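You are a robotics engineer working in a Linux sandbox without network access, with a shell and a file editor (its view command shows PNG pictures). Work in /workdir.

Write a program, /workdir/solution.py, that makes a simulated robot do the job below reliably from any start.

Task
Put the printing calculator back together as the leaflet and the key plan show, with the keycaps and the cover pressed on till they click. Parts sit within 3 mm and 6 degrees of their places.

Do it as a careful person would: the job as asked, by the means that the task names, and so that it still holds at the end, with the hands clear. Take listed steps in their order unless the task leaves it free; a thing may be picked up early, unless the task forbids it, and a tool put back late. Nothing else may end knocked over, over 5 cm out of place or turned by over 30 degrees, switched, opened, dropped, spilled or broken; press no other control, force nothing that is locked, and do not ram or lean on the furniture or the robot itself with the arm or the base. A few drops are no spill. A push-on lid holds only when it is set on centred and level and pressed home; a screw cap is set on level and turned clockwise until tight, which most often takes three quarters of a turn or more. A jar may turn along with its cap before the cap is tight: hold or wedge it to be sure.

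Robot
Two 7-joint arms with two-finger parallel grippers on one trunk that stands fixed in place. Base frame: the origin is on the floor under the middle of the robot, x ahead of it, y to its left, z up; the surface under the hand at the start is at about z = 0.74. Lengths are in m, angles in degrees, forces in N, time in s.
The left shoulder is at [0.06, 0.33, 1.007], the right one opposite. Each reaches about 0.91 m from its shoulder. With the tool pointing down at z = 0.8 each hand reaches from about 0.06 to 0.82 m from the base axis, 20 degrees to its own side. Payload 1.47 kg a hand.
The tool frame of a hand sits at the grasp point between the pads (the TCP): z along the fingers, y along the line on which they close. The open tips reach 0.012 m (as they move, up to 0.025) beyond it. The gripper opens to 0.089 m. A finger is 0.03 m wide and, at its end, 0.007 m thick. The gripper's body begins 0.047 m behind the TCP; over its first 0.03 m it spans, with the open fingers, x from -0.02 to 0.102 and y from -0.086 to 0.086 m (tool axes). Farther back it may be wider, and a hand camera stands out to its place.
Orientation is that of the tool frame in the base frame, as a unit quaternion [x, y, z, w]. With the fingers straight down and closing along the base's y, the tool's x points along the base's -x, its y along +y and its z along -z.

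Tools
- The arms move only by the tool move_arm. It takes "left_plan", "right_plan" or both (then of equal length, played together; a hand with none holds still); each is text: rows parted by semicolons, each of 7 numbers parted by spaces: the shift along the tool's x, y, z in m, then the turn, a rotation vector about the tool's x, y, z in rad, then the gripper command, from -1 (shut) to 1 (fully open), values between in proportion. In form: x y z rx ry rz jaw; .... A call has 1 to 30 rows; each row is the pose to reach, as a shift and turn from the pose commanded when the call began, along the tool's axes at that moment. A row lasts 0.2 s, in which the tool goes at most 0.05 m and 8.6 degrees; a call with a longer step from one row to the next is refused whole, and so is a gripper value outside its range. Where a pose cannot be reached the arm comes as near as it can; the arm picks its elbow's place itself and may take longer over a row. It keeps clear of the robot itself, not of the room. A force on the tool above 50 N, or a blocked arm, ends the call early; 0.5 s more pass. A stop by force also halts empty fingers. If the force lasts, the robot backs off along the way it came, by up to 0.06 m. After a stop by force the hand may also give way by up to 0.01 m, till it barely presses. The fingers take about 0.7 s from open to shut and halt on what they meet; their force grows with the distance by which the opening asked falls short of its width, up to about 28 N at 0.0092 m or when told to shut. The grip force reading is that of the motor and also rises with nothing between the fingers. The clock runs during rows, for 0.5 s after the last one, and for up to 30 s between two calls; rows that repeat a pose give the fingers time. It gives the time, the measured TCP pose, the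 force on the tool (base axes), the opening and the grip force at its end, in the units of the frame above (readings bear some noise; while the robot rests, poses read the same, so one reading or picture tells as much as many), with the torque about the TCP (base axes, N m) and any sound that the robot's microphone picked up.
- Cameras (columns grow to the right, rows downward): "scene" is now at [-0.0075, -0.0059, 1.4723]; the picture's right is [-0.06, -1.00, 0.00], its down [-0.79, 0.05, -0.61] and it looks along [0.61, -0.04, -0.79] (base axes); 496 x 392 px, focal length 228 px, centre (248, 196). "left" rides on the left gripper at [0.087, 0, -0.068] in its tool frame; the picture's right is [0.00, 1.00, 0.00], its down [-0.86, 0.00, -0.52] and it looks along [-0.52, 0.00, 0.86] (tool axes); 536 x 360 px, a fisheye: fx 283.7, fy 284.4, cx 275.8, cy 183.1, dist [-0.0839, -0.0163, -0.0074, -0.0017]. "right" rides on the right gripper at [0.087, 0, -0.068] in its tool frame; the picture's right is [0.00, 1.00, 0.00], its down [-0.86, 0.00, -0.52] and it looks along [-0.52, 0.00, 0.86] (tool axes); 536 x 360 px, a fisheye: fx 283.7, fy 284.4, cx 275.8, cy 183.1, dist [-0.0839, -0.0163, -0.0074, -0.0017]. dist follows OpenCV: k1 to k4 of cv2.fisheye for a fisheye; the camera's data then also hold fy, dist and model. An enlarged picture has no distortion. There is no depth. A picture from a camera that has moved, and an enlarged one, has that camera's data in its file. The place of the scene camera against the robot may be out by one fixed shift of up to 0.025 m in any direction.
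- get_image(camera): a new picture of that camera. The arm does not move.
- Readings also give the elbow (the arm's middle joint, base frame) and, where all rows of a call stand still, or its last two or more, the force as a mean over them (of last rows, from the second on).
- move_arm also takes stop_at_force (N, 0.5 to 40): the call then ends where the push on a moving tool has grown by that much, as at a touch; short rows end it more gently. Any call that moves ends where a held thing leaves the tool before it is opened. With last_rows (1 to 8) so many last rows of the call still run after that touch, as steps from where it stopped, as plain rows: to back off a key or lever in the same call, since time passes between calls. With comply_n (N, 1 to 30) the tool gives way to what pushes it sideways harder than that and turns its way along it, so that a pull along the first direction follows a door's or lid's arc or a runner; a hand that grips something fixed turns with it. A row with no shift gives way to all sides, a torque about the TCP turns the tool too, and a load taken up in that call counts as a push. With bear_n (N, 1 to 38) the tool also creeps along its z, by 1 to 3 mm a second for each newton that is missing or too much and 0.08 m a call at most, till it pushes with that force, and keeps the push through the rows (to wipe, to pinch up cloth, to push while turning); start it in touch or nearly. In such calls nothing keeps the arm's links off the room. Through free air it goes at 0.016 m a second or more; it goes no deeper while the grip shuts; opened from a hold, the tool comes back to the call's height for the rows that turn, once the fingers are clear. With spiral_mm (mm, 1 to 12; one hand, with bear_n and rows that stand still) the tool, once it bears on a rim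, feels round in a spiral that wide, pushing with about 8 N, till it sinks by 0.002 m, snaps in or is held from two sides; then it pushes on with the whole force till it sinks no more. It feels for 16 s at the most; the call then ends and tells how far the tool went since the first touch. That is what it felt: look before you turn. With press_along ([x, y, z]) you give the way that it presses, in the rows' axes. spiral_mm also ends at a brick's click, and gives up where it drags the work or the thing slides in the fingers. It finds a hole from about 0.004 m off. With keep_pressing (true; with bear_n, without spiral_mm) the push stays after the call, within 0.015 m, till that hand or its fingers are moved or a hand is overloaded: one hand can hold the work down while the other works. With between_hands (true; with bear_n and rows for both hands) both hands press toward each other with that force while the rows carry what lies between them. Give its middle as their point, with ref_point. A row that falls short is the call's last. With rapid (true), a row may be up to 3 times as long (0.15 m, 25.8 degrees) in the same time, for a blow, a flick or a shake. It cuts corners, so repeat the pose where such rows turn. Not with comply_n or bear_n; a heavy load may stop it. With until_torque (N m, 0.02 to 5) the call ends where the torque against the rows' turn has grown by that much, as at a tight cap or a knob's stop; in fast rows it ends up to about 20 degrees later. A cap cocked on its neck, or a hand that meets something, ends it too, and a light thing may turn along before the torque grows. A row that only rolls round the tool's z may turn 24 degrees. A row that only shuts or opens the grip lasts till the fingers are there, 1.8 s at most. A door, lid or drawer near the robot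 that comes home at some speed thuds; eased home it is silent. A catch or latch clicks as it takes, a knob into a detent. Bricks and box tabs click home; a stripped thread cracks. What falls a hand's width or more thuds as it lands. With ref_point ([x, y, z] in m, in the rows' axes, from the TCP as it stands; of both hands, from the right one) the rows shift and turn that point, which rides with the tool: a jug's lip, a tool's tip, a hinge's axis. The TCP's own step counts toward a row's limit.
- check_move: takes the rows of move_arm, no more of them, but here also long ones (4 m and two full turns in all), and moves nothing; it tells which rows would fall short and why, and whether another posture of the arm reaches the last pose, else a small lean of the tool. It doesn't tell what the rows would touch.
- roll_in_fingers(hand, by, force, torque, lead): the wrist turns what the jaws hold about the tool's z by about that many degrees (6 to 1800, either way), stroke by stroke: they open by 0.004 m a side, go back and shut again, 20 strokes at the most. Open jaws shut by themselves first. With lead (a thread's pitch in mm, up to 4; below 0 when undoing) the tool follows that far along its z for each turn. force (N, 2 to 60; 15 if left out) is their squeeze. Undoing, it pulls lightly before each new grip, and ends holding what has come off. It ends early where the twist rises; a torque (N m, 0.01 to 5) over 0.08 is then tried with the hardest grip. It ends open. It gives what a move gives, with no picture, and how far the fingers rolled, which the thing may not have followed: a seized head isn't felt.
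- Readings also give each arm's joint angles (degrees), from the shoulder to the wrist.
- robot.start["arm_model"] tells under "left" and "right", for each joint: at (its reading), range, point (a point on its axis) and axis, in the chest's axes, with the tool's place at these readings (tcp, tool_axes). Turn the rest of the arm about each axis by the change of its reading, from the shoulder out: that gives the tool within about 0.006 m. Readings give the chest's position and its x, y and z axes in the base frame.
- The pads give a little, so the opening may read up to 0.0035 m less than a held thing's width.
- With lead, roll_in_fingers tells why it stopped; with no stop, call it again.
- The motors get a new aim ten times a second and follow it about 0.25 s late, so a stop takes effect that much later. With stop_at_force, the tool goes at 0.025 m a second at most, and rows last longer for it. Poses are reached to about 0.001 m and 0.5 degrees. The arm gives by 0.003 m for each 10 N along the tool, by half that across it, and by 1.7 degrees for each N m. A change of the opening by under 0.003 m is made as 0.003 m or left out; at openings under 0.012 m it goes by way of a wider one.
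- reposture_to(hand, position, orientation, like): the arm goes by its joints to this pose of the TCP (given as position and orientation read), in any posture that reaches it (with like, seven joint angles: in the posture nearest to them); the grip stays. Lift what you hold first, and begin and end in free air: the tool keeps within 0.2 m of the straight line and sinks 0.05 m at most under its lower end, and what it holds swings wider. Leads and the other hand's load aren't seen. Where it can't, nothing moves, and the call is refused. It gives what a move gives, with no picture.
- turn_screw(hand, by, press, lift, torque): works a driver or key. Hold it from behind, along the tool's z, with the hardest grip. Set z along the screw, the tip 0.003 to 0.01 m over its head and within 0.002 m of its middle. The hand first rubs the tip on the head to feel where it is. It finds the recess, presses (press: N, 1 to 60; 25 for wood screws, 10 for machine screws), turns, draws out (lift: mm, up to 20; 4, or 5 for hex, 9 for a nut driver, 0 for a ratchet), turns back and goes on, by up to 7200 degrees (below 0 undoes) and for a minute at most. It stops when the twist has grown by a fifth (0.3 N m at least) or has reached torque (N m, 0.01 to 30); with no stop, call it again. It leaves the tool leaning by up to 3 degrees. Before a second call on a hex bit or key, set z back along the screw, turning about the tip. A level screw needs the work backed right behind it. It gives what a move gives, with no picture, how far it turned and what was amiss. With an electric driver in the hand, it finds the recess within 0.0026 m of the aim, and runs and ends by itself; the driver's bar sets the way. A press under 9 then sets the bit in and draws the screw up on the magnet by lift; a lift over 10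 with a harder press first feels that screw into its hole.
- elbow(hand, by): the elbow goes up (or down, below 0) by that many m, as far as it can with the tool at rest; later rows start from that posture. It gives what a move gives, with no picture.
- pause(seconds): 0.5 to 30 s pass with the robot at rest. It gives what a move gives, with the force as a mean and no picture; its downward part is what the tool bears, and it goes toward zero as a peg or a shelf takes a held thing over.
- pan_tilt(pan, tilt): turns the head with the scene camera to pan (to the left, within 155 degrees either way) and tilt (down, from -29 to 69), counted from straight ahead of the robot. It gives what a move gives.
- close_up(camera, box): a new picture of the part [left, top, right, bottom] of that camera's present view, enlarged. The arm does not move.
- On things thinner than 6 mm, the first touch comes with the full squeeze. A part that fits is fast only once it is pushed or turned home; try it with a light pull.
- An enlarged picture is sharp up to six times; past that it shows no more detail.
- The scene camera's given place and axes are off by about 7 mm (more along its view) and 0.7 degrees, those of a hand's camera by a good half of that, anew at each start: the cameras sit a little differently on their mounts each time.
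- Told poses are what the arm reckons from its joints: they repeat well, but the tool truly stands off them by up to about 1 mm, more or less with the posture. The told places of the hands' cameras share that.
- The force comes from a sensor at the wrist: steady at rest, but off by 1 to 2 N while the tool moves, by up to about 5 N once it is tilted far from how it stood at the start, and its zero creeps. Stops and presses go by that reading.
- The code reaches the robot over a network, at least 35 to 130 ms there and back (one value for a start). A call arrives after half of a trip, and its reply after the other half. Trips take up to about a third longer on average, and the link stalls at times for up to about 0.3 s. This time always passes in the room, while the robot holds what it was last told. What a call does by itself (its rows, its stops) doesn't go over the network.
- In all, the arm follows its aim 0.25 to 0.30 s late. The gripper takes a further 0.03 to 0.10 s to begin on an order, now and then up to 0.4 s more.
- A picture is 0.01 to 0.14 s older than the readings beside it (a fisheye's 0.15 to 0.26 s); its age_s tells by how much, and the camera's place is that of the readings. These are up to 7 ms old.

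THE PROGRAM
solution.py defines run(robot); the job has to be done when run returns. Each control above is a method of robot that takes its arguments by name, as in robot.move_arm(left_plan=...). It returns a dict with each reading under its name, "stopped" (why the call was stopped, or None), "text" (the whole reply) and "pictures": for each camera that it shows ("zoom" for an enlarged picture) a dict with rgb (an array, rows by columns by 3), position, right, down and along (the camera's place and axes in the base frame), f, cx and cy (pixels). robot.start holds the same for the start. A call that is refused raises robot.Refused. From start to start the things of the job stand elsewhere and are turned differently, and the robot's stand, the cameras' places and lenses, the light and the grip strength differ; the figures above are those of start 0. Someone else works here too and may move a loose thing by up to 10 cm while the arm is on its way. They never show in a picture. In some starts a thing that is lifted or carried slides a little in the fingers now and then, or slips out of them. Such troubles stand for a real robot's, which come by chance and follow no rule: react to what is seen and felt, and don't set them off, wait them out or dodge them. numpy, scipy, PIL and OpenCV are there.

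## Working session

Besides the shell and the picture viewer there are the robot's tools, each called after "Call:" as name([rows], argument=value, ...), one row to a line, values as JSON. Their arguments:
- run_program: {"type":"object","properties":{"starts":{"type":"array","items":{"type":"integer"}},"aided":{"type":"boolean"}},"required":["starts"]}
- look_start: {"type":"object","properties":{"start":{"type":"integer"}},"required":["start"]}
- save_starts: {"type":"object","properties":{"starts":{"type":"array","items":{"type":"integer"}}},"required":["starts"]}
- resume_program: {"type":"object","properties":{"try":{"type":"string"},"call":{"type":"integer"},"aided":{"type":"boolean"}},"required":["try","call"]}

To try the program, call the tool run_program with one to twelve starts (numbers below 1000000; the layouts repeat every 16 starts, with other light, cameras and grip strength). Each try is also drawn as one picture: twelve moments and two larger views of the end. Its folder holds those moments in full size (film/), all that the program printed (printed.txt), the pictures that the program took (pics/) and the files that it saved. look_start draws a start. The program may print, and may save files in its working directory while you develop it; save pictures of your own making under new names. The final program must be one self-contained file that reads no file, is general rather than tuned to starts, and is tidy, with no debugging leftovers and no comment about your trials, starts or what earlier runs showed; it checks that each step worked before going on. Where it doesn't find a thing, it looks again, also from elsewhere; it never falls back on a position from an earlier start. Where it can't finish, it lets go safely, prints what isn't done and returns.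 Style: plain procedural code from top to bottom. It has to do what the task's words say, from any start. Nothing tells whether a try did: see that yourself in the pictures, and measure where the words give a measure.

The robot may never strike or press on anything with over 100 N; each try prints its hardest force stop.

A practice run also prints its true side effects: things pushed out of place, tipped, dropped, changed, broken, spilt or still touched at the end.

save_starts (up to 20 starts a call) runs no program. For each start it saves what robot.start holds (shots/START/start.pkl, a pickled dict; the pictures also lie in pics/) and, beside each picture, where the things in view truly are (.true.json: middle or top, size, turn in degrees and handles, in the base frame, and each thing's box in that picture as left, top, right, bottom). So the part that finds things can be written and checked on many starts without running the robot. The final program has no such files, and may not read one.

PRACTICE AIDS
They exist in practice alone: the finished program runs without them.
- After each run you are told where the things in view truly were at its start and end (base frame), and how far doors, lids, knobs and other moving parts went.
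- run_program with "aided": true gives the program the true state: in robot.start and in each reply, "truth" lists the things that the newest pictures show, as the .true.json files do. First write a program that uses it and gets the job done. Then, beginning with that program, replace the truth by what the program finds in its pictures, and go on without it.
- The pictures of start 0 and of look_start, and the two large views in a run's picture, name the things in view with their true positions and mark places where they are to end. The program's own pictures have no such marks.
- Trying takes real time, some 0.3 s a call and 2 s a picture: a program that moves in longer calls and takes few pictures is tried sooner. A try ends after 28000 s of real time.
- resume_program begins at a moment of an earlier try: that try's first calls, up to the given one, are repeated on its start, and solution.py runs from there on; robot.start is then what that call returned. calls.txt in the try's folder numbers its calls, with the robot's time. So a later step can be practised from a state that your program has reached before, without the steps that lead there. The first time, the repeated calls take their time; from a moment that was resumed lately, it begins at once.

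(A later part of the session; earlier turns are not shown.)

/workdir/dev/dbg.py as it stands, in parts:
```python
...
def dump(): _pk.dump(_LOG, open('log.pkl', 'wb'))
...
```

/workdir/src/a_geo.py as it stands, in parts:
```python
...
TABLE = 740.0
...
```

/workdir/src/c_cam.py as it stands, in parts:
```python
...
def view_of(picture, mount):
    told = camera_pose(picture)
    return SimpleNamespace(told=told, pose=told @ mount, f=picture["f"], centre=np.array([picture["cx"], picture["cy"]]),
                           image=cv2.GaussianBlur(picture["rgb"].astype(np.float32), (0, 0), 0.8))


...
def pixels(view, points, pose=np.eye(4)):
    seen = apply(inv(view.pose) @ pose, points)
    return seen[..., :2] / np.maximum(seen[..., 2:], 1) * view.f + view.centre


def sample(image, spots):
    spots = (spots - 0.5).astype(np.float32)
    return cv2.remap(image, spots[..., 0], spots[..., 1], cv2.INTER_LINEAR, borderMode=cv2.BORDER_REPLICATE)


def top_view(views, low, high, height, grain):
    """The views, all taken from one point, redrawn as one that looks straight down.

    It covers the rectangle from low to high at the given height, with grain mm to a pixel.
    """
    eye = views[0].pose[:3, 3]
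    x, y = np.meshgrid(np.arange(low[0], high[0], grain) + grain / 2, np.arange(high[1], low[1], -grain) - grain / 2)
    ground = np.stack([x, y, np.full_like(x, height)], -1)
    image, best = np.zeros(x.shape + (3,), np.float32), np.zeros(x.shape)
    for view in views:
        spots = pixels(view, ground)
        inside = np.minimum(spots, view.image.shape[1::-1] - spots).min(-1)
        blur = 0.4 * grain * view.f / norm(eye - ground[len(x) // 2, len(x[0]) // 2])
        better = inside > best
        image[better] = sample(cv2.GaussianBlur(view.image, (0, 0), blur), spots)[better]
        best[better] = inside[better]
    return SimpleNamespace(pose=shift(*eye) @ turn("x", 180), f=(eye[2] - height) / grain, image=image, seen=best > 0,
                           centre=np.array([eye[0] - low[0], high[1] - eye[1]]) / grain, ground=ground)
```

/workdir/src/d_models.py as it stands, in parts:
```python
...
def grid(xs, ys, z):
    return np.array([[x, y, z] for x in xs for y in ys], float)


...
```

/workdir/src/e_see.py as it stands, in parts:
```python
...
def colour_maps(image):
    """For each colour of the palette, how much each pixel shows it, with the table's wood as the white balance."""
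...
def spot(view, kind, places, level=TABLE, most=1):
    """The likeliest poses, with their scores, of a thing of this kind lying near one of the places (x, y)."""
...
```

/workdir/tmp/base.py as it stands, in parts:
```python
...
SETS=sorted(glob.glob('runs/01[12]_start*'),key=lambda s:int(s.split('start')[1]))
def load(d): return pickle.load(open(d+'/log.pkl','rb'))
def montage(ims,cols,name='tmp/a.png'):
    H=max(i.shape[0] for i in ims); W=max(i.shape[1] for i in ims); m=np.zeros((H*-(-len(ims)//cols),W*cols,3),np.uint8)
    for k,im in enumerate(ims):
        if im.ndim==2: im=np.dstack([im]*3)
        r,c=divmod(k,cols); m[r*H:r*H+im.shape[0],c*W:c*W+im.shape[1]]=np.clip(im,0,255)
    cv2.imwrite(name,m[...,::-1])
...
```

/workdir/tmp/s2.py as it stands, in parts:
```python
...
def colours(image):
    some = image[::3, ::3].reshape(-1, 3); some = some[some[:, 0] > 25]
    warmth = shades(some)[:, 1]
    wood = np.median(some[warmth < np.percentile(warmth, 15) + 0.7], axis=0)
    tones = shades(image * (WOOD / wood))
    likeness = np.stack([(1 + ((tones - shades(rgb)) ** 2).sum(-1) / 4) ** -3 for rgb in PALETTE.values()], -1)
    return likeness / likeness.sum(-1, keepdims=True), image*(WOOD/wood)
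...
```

```bash
cd /workdir; cat src/e_see.py; cat dev/cam0.py dev/dbg.py dev/e7.py tmp/base.py
```

```text
# ---------------------------------------------------------------- finding things in pictures

PALETTE = {"wood": (145, 100, 56), "white": (205, 185, 145), "grey": (112, 118, 105), "slate": (65, 68, 64),
           "black": (38, 35, 29), "purple": (85, 42, 85), "red": (190, 75, 32), "blue": (42, 70, 118)}


def tones(rgb):
    r, g, b = np.moveaxis(np.log(np.asarray(rgb, np.float32) + 8), -1, 0)
    return np.stack([g / 0.3, (b - r) / 0.17, (g - (r + b) / 2) / 0.15], -1)


def colour_maps(image):
    """For each colour of the palette, how much each pixel shows it, with the table's wood as the white balance."""
    lit = image[::3, ::3][image[::3, ::3, 0] > 25]
    if not len(lit):
        return {name: np.zeros(image.shape[:2], np.float32) for name in PALETTE}
    warmth = tones(lit)[:, 1]
    wood = np.median(lit[warmth < np.percentile(warmth, 15) + 0.7], axis=0)
    seen = tones(image * (WOOD / wood))
    likeness = {name: (1 + ((seen - tones(rgb)) ** 2).sum(-1) / 4) ** -3 for name, rgb in PALETTE.items()}
    total = sum(likeness.values())
    return {name: value / total for name, value in likeness.items()}


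def spot(view, kind, places, level=TABLE, most=1):
    """The likeliest poses, with their scores, of a thing of this kind lying near one of the places (x, y)."""
    model = KINDS[kind]
    x, y, z = model.size / 2
    height = level + (0 if kind == "calculator" else z)

    def shown(colours, points):
        spots = pixels(view, points)
        within = ((spots > 0) & (spots < view.image.shape[1::-1])).all(-1)
        return sample(sum(view.colours[name] for name in colours.split()), spots) * within

    def scores(centres, yaw):
        def laid(points):
            return np.c_[centres, np.full(len(centres), height)][:, None] + apply(turn("z", yaw), points)
        score = np.prod([0.05 + shown(colours, laid(points)).mean(1) for colours, points in model.looks], axis=0)
        if kind != "calculator":
            around = [shown("wood", laid(rim(x + 2 * model.grain, y + 2 * model.grain, side * z))) for side in (-1, 1)]
            score *= 0.05 + np.maximum(*around).mean(1)
        return score

    if kind != "calculator":
        places = places[shown("wood", np.c_[places, np.full(len(places), height)][None])[0] < 0.8]
    if not len(places):
        return []
    yaws = np.arange(0, model.period, min(7.5, 150 * model.grain / norm(model.size[:2])))
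    table = np.array([scores(places, yaw) for yaw in yaws])
    found = []
    while len(found) < most and table.max() > 0.1:
        i, j = np.unravel_index(table.argmax(), table.shape)
        found.append((table[i, j], shift(*places[j], height) @ turn("z", yaws[i])))
        table[:, norm(places - places[j], axis=1) < max(1.9 * y, x)] = 0
    return found


def places_near(centre, radius, grain):
    steps = np.arange(-radius, radius + 0.1, grain)
    return grid(centre[0] + steps, centre[1] + steps, 0)[:, :2]


def hidden(eye, points, blocks):
    """Which points lie behind one of the blocks, each given as its pose and its corners."""
    behind = np.zeros(len(points), bool)
    for pose, corners in blocks:
        start, end = apply(inv(pose), points), apply(inv(pose), eye)
        low, high = (corners.min(0) - 0.6 - start) / (end - start), (corners.max(0) + 0.6 - start) / (end - start)
        enter, leave = np.minimum(low, high).max(1), np.maximum(low, high).min(1)
        behind |= (enter < leave) & (enter > 0) & (enter < 1)
    return behind


def outline(view, pose, shape):
    """Points along the outline of a shape as the view shows it, and the outward directions in the picture."""
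    spots = pixels(view, shape.points, pose)
    order = np.arange(len(spots)) if shape.flat else cv2.convexHull(spots.astype(np.float32), returnPoints=False).ravel()
    order = np.r_[order, order[0]]
    sides = np.diff(spots[order], axis=0)
    lengths = norm(sides, axis=1) + 1e-9
    run = np.r_[0, np.cumsum(lengths)]
    at = np.arange(2, run[-1], max(4, run[-1] / 400))
    side = np.searchsorted(run, at) - 1
    part = ((at - run[side]) / lengths[side])[:, None]
    points = shape.points[order[side]] * (1 - part) + shape.points[order[side + 1]] * part
    return points, np.c_[sides[side, 1], -sides[side, 0]] / lengths[side, None]


def find_edges(view, pose, shapes, reach, blocks):
    """For points on the shapes' outlines, the strongest fitting edge within reach in the picture."""
    found = []
    for shape in shapes:
        points, outward = outline(view, pose, shape)
        spots = pixels(view, points, pose)
        scale = view.f / np.maximum(apply(inv(view.pose) @ pose, points)[:, 2], 10)
        span = np.maximum(reach * scale, 2.5)[:, None]
        keep = ((spots > span) & (spots < view.image.shape[1::-1] - span)).all(1)
        keep[keep] = ~hidden(view.pose[:3, 3], apply(pose, points[keep]), blocks)
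        if not keep.any():
            continue
        points, outward, spots, scale, span = points[keep], outward[keep], spots[keep], scale[keep], span[keep]
        across = np.linspace(-1, 1, int(np.clip(4 * span.max(), 11, 161)) | 1)
        offsets = span * across
        profile = sample(view.image, spots[:, None] + offsets[..., None] * outward[:, None])
        slope = np.gradient(profile, axis=1) / (span[..., None] * (across[1] - across[0]))
        strength = norm(slope, axis=2) if shape.step is None else -slope @ unit(shape.step)
        best = (strength * (1 - 0.4 * across ** 2)).argmax(1)[:, None]
        peak = np.take_along_axis(strength, best, 1)
        share = np.clip(strength - 0.6 * peak, 0, None) * (abs(offsets - np.take_along_axis(offsets, best, 1)) < 2) + 1e-9
        at = spots + outward * ((share * offsets).sum(1) / share.sum(1))[:, None]
        clear = (peak[:, 0] > 2) & (best[:, 0] > 0) & (best[:, 0] < len(across) - 1)
        found.append((points, at, outward, shape.weight * clear * np.clip(peak[:, 0] / 12, 0.2, 1), scale))
    return [np.concatenate(column) for column in zip(*found)]


def fit(view, pose, shapes, sigma, reaches=(3, 1.5, 0.8, 0.5), blocks=(), prior=None):
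    """Refines a pose till the shapes' outlines lie on the picture's edges; also gives the share of them that does.

    sigma tells how far the pose may be off the prior, along and about its own axes.
    """
    prior = pose if prior is None else prior
    trust = np.array(sigma, float) ** -2
    for reach in reaches:
        found = find_edges(view, pose, shapes, reach, blocks)
        if not found or (found[3] > 0).sum() < 8:
            return pose, 0.0
        points, at, outward, weight, scale = found
        for round_ in range(5):
            miss = ((pixels(view, points, pose) - at) * outward).sum(1)
            moved = [((pixels(view, points, pose @ twist(step)) - at) * outward).sum(1) for step in np.eye(6) * 0.01]
            slope = (np.stack(moved, 1) - miss[:, None]) / 0.01
            noise = np.maximum(reach * scale * (0.5 if round_ < 2 else 0.2), 0.7)
            count = weight / (1 + (miss / noise) ** 2) ** 2 / noise ** 2 / 10
            pull = slope.T @ (count * miss) + trust * untwist(inv(prior) @ pose)
            pose = pose @ twist(-np.linalg.solve(slope.T @ (count[:, None] * slope) + np.diag(trust), pull))
    if DEBUG: DEBUG.append((view, pose, points, at, miss, weight, slope.T @ (count[:, None] * slope)))
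    return pose, np.mean((weight > 0) & (abs(miss) < np.maximum(1.2, 0.3 * scale)))


def legend_picture(key):
    ink = np.zeros((280, 280), np.uint8)
    shapes = legend_outlines(key) + [RED_BAR.points[[0, 2, 6, 4]]]
    cv2.fillPoly(ink, [np.round(points[:, :2] * 20 + 139.5).astype(np.int32) for points in shapes], 255)
    return cv2.GaussianBlur(cv2.resize(ink, (56, 56), interpolation=cv2.INTER_AREA).astype(np.float32), (0, 0), 1)


LEGEND_PICTURES = {key: legend_picture(key) for key in LEGENDS}


def read_key(view, pose):
    """The likeness, the legend and the pose, turned so that the legend is upright, of the cap at this pose."""
    steps = np.arange(-7.375, 7.5, 0.25)
    label = np.stack(np.broadcast_arrays(steps, steps[:, None], 7.7), -1)
    readings = []
    for yaw in (0, 90, 180, 270):
        ink = -sample(view.image, pixels(view, label, pose @ turn("z", yaw)))[..., 1]
        readings += [(cv2.matchTemplate(ink, picture, cv2.TM_CCOEFF_NORMED).max(), key, yaw)
                     for key, picture in LEGEND_PICTURES.items()]
    likeness, key, yaw = max(readings)
    if DEBUG: DEBUG.append(sorted(readings)[-2:])
    return likeness, key, pose @ turn("z", yaw)


def kind_of(name):
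    return "cap" if name in STEMS else name


def edges_of(name):
    if name not in STEMS:
        return KINDS[name].edges
    return KINDS["cap"].edges + [RED_BAR] + [edge(points, DARKER, flat=True) for points in legend_outlines(name)]


def camera_pose(picture):
    axes = Rotation.from_matrix(np.c_[picture["right"], picture["down"], picture["along"]]).as_matrix()
    return frame(np.array(picture["position"]) * 1000, axes)


def lens_pixels(lens, points):
    x, y, z = points.T
    aside = np.hypot(x, y) + 1e-9
    angle = np.arctan2(aside, z)
    bent = angle * np.polyval(np.r_[lens["dist"][::-1], 1], angle ** 2) if "dist" in lens else np.tan(angle)
    return np.c_[x, y] * (lens["f"] * bent / aside)[:, None] + (lens["cx"], lens["cy"])


def close_up(job, camera, points):
    lens = job.lens[camera]
    told = tool_pose(job, camera) @ job.seat[camera] if camera in HANDS else camera_pose(lens)
    spots = lens_pixels(lens, apply(inv(told @ job.mount[camera]), points))
    size = np.array(lens["rgb"].shape[1::-1])
    half = np.clip(np.ptp(spots, axis=0), size[0] / 6, size) / 2
    middle = np.clip((spots.min(0) + spots.max(0)) / 2, half, size - half)
    box = [int(v) for v in np.r_[middle - half, middle + half]]
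    return job.robot.close_up(camera=camera, box=box)["pictures"]["zoom"]


def begin(robot):
    job = SimpleNamespace(robot=robot, reading=robot.start, heard="", gap={}, aim={}, shoulder={}, seat={},
                          mount={name: np.eye(4) for name in HANDS + ("scene",)}, lens=dict(robot.start["pictures"]))
    for hand in HANDS:
        job.gap[hand] = FULL_GAP
        job.aim[hand] = tool_pose(job, hand)
        job.seat[hand] = inv(job.aim[hand]) @ camera_pose(job.lens[hand])
        job.shoulder[hand] = (np.array(robot.start["chest position"]) + robot.start["arm_model"][hand]["point"][0]) * 1000
    return job

def block(x0, x1, y0, y1, z0, z1):
    return np.array([[x, y, z] for x in (x0, x1) for y in (y0, y1) for z in (z0, z1)], float)
import pickle as _pk, time as _tm
np.set_printoptions(precision=2, suppress=True, linewidth=200)
_LOG = []
def P(*a):
    with open('out.txt', 'a') as f: print(*a, file=f)
def keep(tag, x): _LOG.append((tag, x)); return x
def dump(): _pk.dump(_LOG, open('log.pkl', 'wb'))
def six(T): return np.round(untwist(T), 2)
def tell(job, h, tag=''):
    r = job.reading
    P(tag, h, 't', r['time'], 'at', tool_pose(job, h)[:3, 3].round(1), 'err', six(inv(job.aim[h]) @ tool_pose(job, h)), 'F', r[h + '_contact_force'], 'gap', r[h + '_finger_gap'], 'q', np.round(r[h + '_joint angles']), 'wr', np.round(wrist(job, h, job.aim[h])), r['stopped'], job.heard)
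def run(robot):
    t0=_tm.time()
    job=begin(robot)
    for h in HANDS: park(job,h); tell(job,h,'park')
    robot.pan_tilt(pan=0,tilt=52)
    r=keep('scene',robot.get_image(camera='scene')); job.lens['scene']=r['pictures']['scene']
    truth=r['truth']
    for x0,x1 in ((240,580),(580,1020)):
        for y0 in (-660,-240,180):
            keep('tile',close_up(job,'scene',block(x0,x1,y0,y0+420,TABLE,TABLE+50)))
    if isinstance(truth,dict): truth=truth['things']
    P(len(truth),[t['name'] for t in truth if 'key' not in t['name']])
    for h in HANDS:
        things=[t for t in truth if (t['centre'][1]>0)==(h=='left') or 'calc' in t['name']]
        things.sort(key=lambda t:t['centre'][0]//0.15*10+t['centre'][1])
        last=None
        for t in things:
            p=np.array(t['centre'])*1000; out=unit(np.r_[(p-job.shoulder[h])[:2],0])
            calc='calc' in t['name']
            if last is None or calc or norm(p-last)>110:
                T=tool_at(job,h,p-out*90+[0,0,210 if calc else 150],DOWN+out*0.55,0)
                travel(job,h,T); tell(job,h,t['name']); last=None if calc else p
            s=max(t['size'])*500+35
            keep('hand',(t,h,close_up(job,h,block(-s,s,-s,s,0,0)+p)))
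        park(job,h)
    P('real',_tm.time()-t0)
    dump()
import pickle,glob,os,sys,time
os.chdir('/workdir')
for f in sorted(glob.glob('src/[a-w]_*.py')): exec(compile(open(f).read(),f,'exec'))
np.set_printoptions(precision=2,suppress=True,linewidth=180)
def six(T): return np.round(untwist(T),2)
SETS=sorted(glob.glob('runs/01[12]_start*'),key=lambda s:int(s.split('start')[1]))
def load(d): return pickle.load(open(d+'/log.pkl','rb'))
def montage(ims,cols,name='tmp/a.png'):
    H=max(i.shape[0] for i in ims); W=max(i.shape[1] for i in ims); m=np.zeros((H*-(-len(ims)//cols),W*cols,3),np.uint8)
    for k,im in enumerate(ims):
        if im.ndim==2: im=np.dstack([im]*3)
        r,c=divmod(k,cols); m[r*H:r*H+im.shape[0],c*W:c*W+im.shape[1]]=np.clip(im,0,255)
    cv2.imwrite(name,m[...,::-1])
DEBUG=[None]
def draw(k=-1,sc=1,crop=None):
    view,pose,points,at,miss,weight,H=DEBUG[k]
    im=cv2.resize(np.clip(255*(view.image/255)**0.7,0,255).astype(np.uint8),None,fx=sc,fy=sc,interpolation=cv2.INTER_CUBIC)
    sp=pixels(view,points,pose)
    for a,e,w in zip(sp,miss,weight): cv2.circle(im,tuple((a*sc*16-8).astype(int)),10,(0,255,0) if abs(e)<1.2 and w>0 else (255,0,0) if w>0 else (0,120,255),-1,16,4)
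    if crop:
        c=(sp.mean(0)*sc).astype(int); im=cv2.getRectSubPix(im,(crop,crop),(float(c[0]),float(c[1])))
    return im
def truth_of(d):
    import json
    n=int(d.split('start')[1])%16; T={}
    for c in ['scene','left','right']:
        for t in json.load(open(f'shots/{n}/pics/000_{c}.true.json'))['things']: T[tuple(t['centre'])]=t
    return list(T.values())
NAME={'number keycap':'cap','printing calculator':'calculator','platen roller':'platen','ink cartridge':'cartridge','tally roll':'roll','printer cover':'cover'}
```

```bash
cd /workdir; ls runs | head -60; ls runs/012_start3 runs/012_start3/pics | head -60; cat tmp/s5.py | head -60; cat tmp/s6.py | head -60; cat tmp/tr.py; cat tmp/m.py
```

```text
002_start7
003_start7
004_start7
005_start7
006_start7
007_start7
008_start7
009_start7
010_start7
011_start2
011_start6
012_start0
012_start10
012_start12
012_start13
012_start14
012_start15
012_start3
012_start4
012_start5
012_start8
runs/012_start3:
calls.txt
film
film.png
log.pkl
out.txt
pics
printed.txt
solution.py

runs/012_start3/pics:
000_left.json
000_left.png
000_right.json
000_right.png
000_scene.json
000_scene.png
008_scene.json
008_scene.png
009_zoom.json
009_zoom.png
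010_zoom.json
010_zoom.png
011_zoom.json
011_zoom.png
012_zoom.json
012_zoom.png
013_zoom.json
013_zoom.png
014_zoom.json
014_zoom.png
018_zoom.json
018_zoom.png
020_zoom.json
020_zoom.png
021_zoom.json
021_zoom.png
022_zoom.json
022_zoom.png
023_zoom.json
023_zoom.png
026_zoom.json
026_zoom.png
028_zoom.json
028_zoom.png
031_zoom.json
031_zoom.png
032_zoom.json
032_zoom.png
034_zoom.json
034_zoom.png
035_zoom.json
035_zoom.png
038_zoom.json
038_zoom.png
039_zoom.json
039_zoom.png
046_zoom.json
046_zoom.png
048_zoom.json
exec(open('/workdir/tmp/base.py').read())
labs=pickle.load(open('tmp/labs.pkl','rb')); names="5 00 1 8 3 7 . 4 9 2 0 6".split(); out={}
for k,n in enumerate(names):
    ims=[l[1].mean(2).astype(np.float32) for l in labs if l[0]==k]; m=np.mean(ims,0)
    # align each to the mean, keeping the mean affine at identity
    Ws=[cv2.findTransformECC(m[20:160,15:165].copy(),i[20:160,15:165].copy(),np.eye(2,3,dtype=np.float32),cv2.MOTION_AFFINE,(3,50,1e-5),None,1)[1] for i in ims]
    Wm=np.vstack([np.mean(Ws,0),[0,0,1]]); S=np.array([[1,0,15],[0,1,20],[0,0,1.]])
    m=np.mean([cv2.warpAffine(i,(S@np.vstack([W,[0,0,1]])@inv(Wm)@inv(S))[:2],(180,180),flags=cv2.INTER_CUBIC|cv2.WARP_INVERSE_MAP) for i,W in zip(ims,Ws)],0)
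    big=cv2.resize(m,None,fx=8,fy=8,interpolation=cv2.INTER_CUBIC); b=(big<0.57).astype(np.uint8); b[129*8:]=0; b[:22*8]=0; b[:,:25*8]=0; b[:,155*8:]=0
    polys=[]
    for c in cv2.findContours(b,cv2.RETR_LIST,cv2.CHAIN_APPROX_NONE)[0]:
        if len(c)<100: continue
        v=cv2.approxPolyDP(c,13,True)[:,0].astype(float); c=c[::3,0].astype(float)
        def res(x):
            a=x.reshape(-1,2); d=np.roll(a,-1,0)-a; t=np.clip(((c[:,None]-a)*d).sum(2)/(d*d).sum(1),0,1)
            return np.r_[norm(c[:,None]-a-t[...,None]*d,axis=2).min(1),0.1*(x-v.ravel())]
        v=least_squares(res,v.ravel()).x.reshape(-1,2)
        polys.append(np.round(np.c_[(v[:,0]+.5)/80-9,9-(v[:,1]+.5)/80]*20).astype(int))
    out[n]=' / '.join(' '.join('%d,%d'%tuple(p) for p in P) for P in polys)
import textwrap
s='# Outlines of the legends as x,y in twentieths of a millimetre, the ink on the left; a slash parts two outlines.\nLEGENDS = {\n'
for n in "0 00 . 1 2 3 4 5 6 7 8 9".split():
    lines=textwrap.wrap(out[n],108); pad=' '*(8+len(n))
    s+=f'    "{n}": '+('\n'+pad).join('"'+l+(' "' if i<len(lines)-1 else '",') for i,l in enumerate(lines))+'\n'
s+='}\n'
print(s); open('tmp/legends.txt','w').write(s)
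exec(open('/workdir/tmp/base.py').read())
names="5 00 1 8 3 7 . 4 9 2 0 6".split(); R=[]
for d in SETS:
    L=load(d); tr=L[0][1]['truth']; tr=tr if isinstance(tr,list) else tr['things']; order=[t['centre'] for t in tr if 'key' in t['name']]
    for t,x in L:
        if t!='hand' or 'key' not in x[0]['name']: continue
        th,h,pic=x; v=view_of(pic,np.eye(4)); v.colours=colour_maps(v.image); c=np.array(th['centre'])*1000
        s,T=spot(v,'cap',places_near(c,25,1.5))[0]
        T,q=fit(v,T,KINDS['cap'].edges,[5,5,15,.5,.5,10],reaches=(4,2,1.5,0.8,0.5,0.5))
        l,key,T=read_key(v,T); two=DEBUG[-1]
        T2,q2=fit(v,T,edges_of(key)[1:],[5,5,15,.2,.2,10],reaches=(0.8,0.5,0.4))
        R.append((key==names[order.index(th['centre'])],l,l-two[0][0],q2,T2[2,3]-T[2,3],list(STEMS).index(key)))
R=np.array(R); print(R.min(0),R.max(0),R.mean(0),R.std(0)); print([(k,R[R[:,5]==i,4].mean().round(2),R[R[:,5]==i,4].std().round(2)) for i,k in enumerate(STEMS)])
# board geometry
pic=load('runs/010_start7')[0][1]['pictures']['scene']; v=view_of(pic,np.eye(4))
def ray(u,w): return v.pose[:3,:3]@np.r_[(np.array([u,w])-v.centre)/v.f,1]
e=v.pose[:3,3]
for c in ([(184,150),(288,144),(175,67),(289,65)],[(292,152),(341,153),(297,83.5),(350,85)]):
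    b=[e+ray(*p)*(740-e[2])/ray(*p)[2] for p in c[:2]]; s=np.linalg.lstsq(np.c_[-ray(*c[2]),ray(*c[3])],b[1]-b[0],rcond=None)[0]
    print(b,e+ray(*c[2])*s[0],e+ray(*c[3])*s[1])
import json,glob,pickle
for i in range(16):
    T={}
    for c in ['scene','left','right']:
        for t in json.load(open(f'shots/{i}/pics/000_{c}.true.json'))['things']:
            T[(t['name'],tuple(t['centre']))]=t
    s=pickle.load(open(f'shots/{i}/start.pkl','rb'))
    print('---',i, s['left_position'],s['right_position'],s['chest position'], s['pictures']['scene']['f'], s['pictures']['left']['f'])
    keys=[]
    for k,t in sorted(T.items()):
        if t['name']=='number keycap': keys.append((t['centre'][0],t['centre'][1],t['tilt']) if t['tilt'] else (t['centre'][0],t['centre'][1]))
        else: print(' ',t['name'],t['centre'],t['size'],t['yaw'],t['tilt'],t['foot_top_z'], {a:b for a,b in t.items() if a not in ('name','centre','size','yaw','tilt','foot_top_z','box')})
    print('  keys',len(keys),keys)
import sys,cv2,numpy as np
# usage: m.py out cols scale files...
out=sys.argv[1]; cols=int(sys.argv[2]); sc=float(sys.argv[3])
ims=[cv2.imread(f) for f in sys.argv[4:]]
H=max(i.shape[0] for i in ims); W=max(i.shape[1] for i in ims)
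rows=(len(ims)+cols-1)//cols
m=np.zeros((int(H*sc)*rows,int(W*sc)*cols,3),np.uint8)
for k,(im,f) in enumerate(zip(ims,sys.argv[4:])):
    im=cv2.resize(im,(int(im.shape[1]*sc),int(im.shape[0]*sc)),interpolation=cv2.INTER_CUBIC if sc>1 else cv2.INTER_AREA)
    cv2.putText(im,f.split('/')[-1][:-4],(3,14),0,0.5,(0,255,255),1)
    r,c=divmod(k,cols); m[r*int(H*sc):r*int(H*sc)+im.shape[0],c*int(W*sc):c*int(W*sc)+im.shape[1]]=im
cv2.imwrite(out,m)
```

View /workdir/start0/pics/000_scene.png

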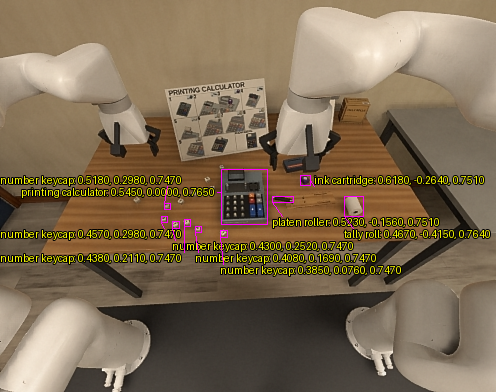

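```bash
cd /workdir; cat > tmp/u1.py <<'E'
exec(open('/workdir/tmp/base.py').read())
ims=[]
for d in SETS:
    L=load(d); tiles=[view_of(x,np.eye(4)) for t,x in L if t=='tile']
    t0=time.time()
    top=top_view(tiles,(220,-680),(1040,620),TABLE,1.0); top.colours=colour_maps(top.image)
    im=np.clip(255*(top.image/255)**0.7,0,255).astype(np.uint8).copy()
    out=[d,round(time.time()-t0,1)]
    for kind,m in KINDS.items():
        t0=time.time()
        pl=grid(np.arange(260,950,m.grain),np.arange(-640,580,m.grain),0)[:,:2]
        if kind=='calculator':
            pl=pl[sample(top.colours['wood'],pixels(top,np.c_[pl,np.full(len(pl),TABLE+30)])[None])[0]<0.5]
        f=[]
        for i in range(0,len(pl),30000): f+=spot(top,kind,pl[i:i+30000],most=20 if kind=='cap' else 2)
        f.sort(key=lambda a:-a[0]); f=f[:16 if kind=='cap' else 2]
        out.append((kind,[round(float(s),2) for s,_ in f],round(time.time()-t0,1)))
        for i,(s,T) in enumerate(f):
            c=pixels(top,box(m.size),T); ok=i<(12 if kind=='cap' else 1)
            cv2.polylines(im,[cv2.convexHull(c.astype(np.int32))],True,(0,255,0) if ok else (255,0,255),1)
    print(*out)
    ims.append(np.rot90(im))
pickle.dump(ims,open('tmp/tops.pkl','wb'))
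montage([cv2.resize(np.ascontiguousarray(i),None,fx=.75,fy=.75,interpolation=cv2.INTER_AREA) for i in ims[:6]],2,'tmp/a.png')
montage([cv2.resize(np.ascontiguousarray(i),None,fx=.75,fy=.75,interpolation=cv2.INTER_AREA) for i in ims[6:]],2,'tmp/b.png')
E
python tmp/u1.py
```

```text
Traceback (most recent call last):
  File "/workdir/tmp/u1.py", line 13, in <module>
    pl=pl[sample(top.colours['wood'],pixels(top,np.c_[pl,np.full(len(pl),TABLE+30)])[None])[0]<0.5]
          ~~~~~~^^^^^^^^^^^^^^^^^^^^^^^^^^^^^^^^^^^^^^^^^^^^^^^^^^^^^^^^^^^^^^^^^^^^^^^^^^^
  File "src/c_cam.py", line 46, in sample
    return cv2.remap(image, spots[..., 0], spots[..., 1], cv2.INTER_LINEAR, borderMode=cv2.BORDER_REPLICATE)
           ~~~~~~~~~^^^^^^^^^^^^^^^^^^^^^^^^^^^^^^^^^^^^^^^^^^^^^^^^^^^^^^^^^^^^^^^^^^^^^^^^^^^^^^^^^^^^^^^^
cv2.error: OpenCV(4.12.0) /io/opencv/modules/imgproc/src/imgwarp.cpp:1713: error: (-215:Assertion failed) dst.cols < SHRT_MAX && dst.rows < SHRT_MAX && src.cols < SHRT_MAX && src.rows < SHRT_MAX in function 'remap'
```

```bash
cd /workdir; python - <<'E'
s=open('src/c_cam.py').read()
old=s[s.index('def sample'):s.index('def top_view')]
new='''def sample(image, spots):
    count = spots.size // 2
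    sheet = np.resize((spots - 0.5).astype(np.float32), (count // 512 + 1, 512, 2))
    values = cv2.remap(image, sheet, None, cv2.INTER_LINEAR, borderMode=cv2.BORDER_REPLICATE)
    return values.reshape(-1, *image.shape[2:])[:count].reshape(spots.shape[:-1] + image.shape[2:])


'''
open('src/c_cam.py','w').write(s.replace(old,new))
s=open('src/e_see.py').read()
s=s.replace('np.c_[places, np.full(len(places), height)][None])[0] < 0.8]','np.c_[places, np.full(len(places), height)]) < 0.8]')
open('src/e_see.py','w').write(s)
E
sed -i 's/\[None\])\[0\]<0.5/)<0.5/' tmp/u1.py; time python tmp/u1.py
```

```text
Still running in the background as job /tmp/bash_jobs.1000/ce3c75fc4a00 (pid 2682).
```

```bash
cd /workdir; cat /tmp/bash_jobs.1000/ce3c75fc4a00/stdout /tmp/bash_jobs.1000/ce3c75fc4a00/stderr; ls /tmp/bash_jobs.1000/ce3c75fc4a00; ps aux | grep python | head
```

```text
runs/012_start0 1.0 ('platen', [1.03, 0.66], 20.6) ('cartridge', [0.98], 20.9) ('cover', [0.86, 0.7], 21.9) ('roll', [1.01, 0.72], 8.1) ('cap', [1.05, 1.05, 1.05, 1.05, 1.05, 1.05, 1.05, 1.05, 1.05, 1.04, 1.04, 1.03, 1.03, 0.84, 0.83, 0.83], 7.2) ('calculator', [0.82], 4.3)
runs/011_start2 0.9 ('platen', [1.02, 0.59], 21.6) ('cartridge', [0.92, 0.82], 22.2) ('cover', [0.94, 0.5], 23.9) ('roll', [0.97, 0.73], 8.5) ('cap', [1.04, 1.04, 1.04, 1.04, 1.04, 1.04, 1.04, 1.04, 1.04, 1.04, 1.04, 1.03, 0.79, 0.77, 0.76, 0.76], 7.8) ('calculator', [0.71], 5.1)
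runs/012_start3 0.9 ('platen', [0.77, 0.63], 22.5) ('cartridge', [0.91], 22.8) ('cover', [0.95, 0.53], 23.9) ('roll', [1.02, 0.73], 9.3) ('cap', [1.05, 1.05, 1.04, 1.04, 1.04, 1.04, 1.04, 1.04, 1.04, 1.04, 1.02, 0.91, 0.85, 0.83, 0.83, 0.76], 7.2) ('calculator', [0.6], 5.3)
runs/012_start4 0.9 ('platen', [1.02, 0.67], 21.5) ('cartridge', [1.01], 23.2) ('cover', [0.94, 0.55], 23.2) ('roll', [1.0, 0.74], 9.4) ('cap', [1.05, 1.05, 1.05, 1.04, 1.04, 1.04, 1.04, 1.04, 1.04, 1.04, 1.04, 1.04, 1.02, 0.85, 0.85, 0.79], 8.0) ('calculator', [0.74], 5.8)
runs/012_start5 0.9 ('platen', [1.01, 0.65], 19.0) ('cartridge', [0.88], 19.3) ('cover', [0.94, 0.87], 20.3) ('roll', [1.01, 0.74], 7.5) ('cap', [1.05, 1.05, 1.05, 1.05, 1.05, 1.05, 1.05, 1.05, 1.05, 1.04, 1.04, 1.04, 1.03, 0.95, 0.89, 0.82], 6.6) ('calculator', [0.5], 4.2)
runs/011_start6 0.8 ('platen', [0.96, 0.61], 24.2) ('cartridge', [0.98], 25.5) ('cover', [0.94, 0.74], 26.2) ('roll', [1.03, 0.73], 9.5) ('cap', [1.05, 1.05, 1.05, 1.05, 1.05, 1.05, 1.05, 1.05, 1.05, 1.04, 1.04, 1.04, 0.87, 0.83, 0.8, 0.78], 8.1) ('calculator', [0.68], 5.6)
runs/012_start8 0.9 ('platen', [0.88, 0.6], 20.8) ('cartridge', [0.97], 22.8) ('cover', [0.91, 0.5], 23.4) ('roll', [1.01, 0.71], 8.4) ('cap', [1.05, 1.05, 1.05, 1.05, 1.05, 1.05, 1.05, 1.04, 1.04, 1.04, 1.04, 1.04, 0.91, 0.83, 0.77, 0.77], 7.7) ('calculator', [0.52], 5.4)
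runs/012_start10 1.0 ('platen', [0.92, 0.67], 17.2) ('cartridge', [0.87, 0.83], 17.5) ('cover', [0.96, 0.5], 18.8) ('roll', [0.97, 0.72], 6.6) ('cap', [1.05, 1.05, 1.05, 1.05, 1.05, 1.05, 1.05, 1.04, 1.04, 1.04, 1.04, 1.04, 1.03, 0.82, 0.74, 0.71], 5.8) ('calculator', [0.58], 4.1)
runs/012_start12 0.9 ('platen', [1.05, 0.72], 20.6) ('cartridge', [0.96], 21.5) ('cover', [0.91, 0.56], 23.9) ('roll', [1.01, 0.72], 9.2) ('cap', [1.05, 1.05, 1.05, 1.05, 1.05, 1.05, 1.05, 1.04, 1.04, 1.04, 1.04, 1.04, 1.0, 0.88, 0.86, 0.8], 8.1) ('calculator', [0.76], 6.2)
runs/012_start13 1.0 ('platen', [0.88, 0.62], 21.3) ('cartridge', [0.96, 0.36], 21.4) ('cover', [0.95, 0.53], 23.2) ('roll', [0.96, 0.71], 8.7) ('cap', [1.05, 1.05, 1.05, 1.05, 1.04, 1.04, 1.04, 1.04, 1.04, 1.04, 1.04, 1.04, 1.0, 0.78, 0.77, 0.75], 7.8) ('calculator', [0.72], 5.3)
runs/012_start14 1.0 ('platen', [0.95, 0.7], 26.5) ('cartridge', [1.01], 27.0) ('cover', [0.96, 0.61], 29.0) ('roll', [1.01, 0.98], 10.8) ('cap', [1.05, 1.05, 1.05, 1.05, 1.05, 1.05, 1.05, 1.04, 1.04, 1.04, 1.04, 1.04, 0.85, 0.85, 0.8, 0.79], 9.1) ('calculator', [0.71], 6.1)
runs/012_start15 1.0 ('platen', [0.87, 0.67], 23.2) ('cartridge', [1.02, 0.42], 24.2) ('cover', [0.94, 0.56], 26.1) ('roll', [1.01, 0.74], 10.3) ('cap', [1.05, 1.05, 1.05, 1.04, 1.04, 1.04, 1.04, 1.04, 1.03, 1.03, 1.02, 1.01, 0.8, 0.76, 0.76, 0.76], 8.4) ('calculator', [0.76], 6.7)

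real	18m6.403s
user	18m30.728s
sys	0m16.202s
pid
rc
stderr
stdout
waiter
agent     2814  0.0  0.0   4320  2604 ?        S    21:54   0:00 grep python
```

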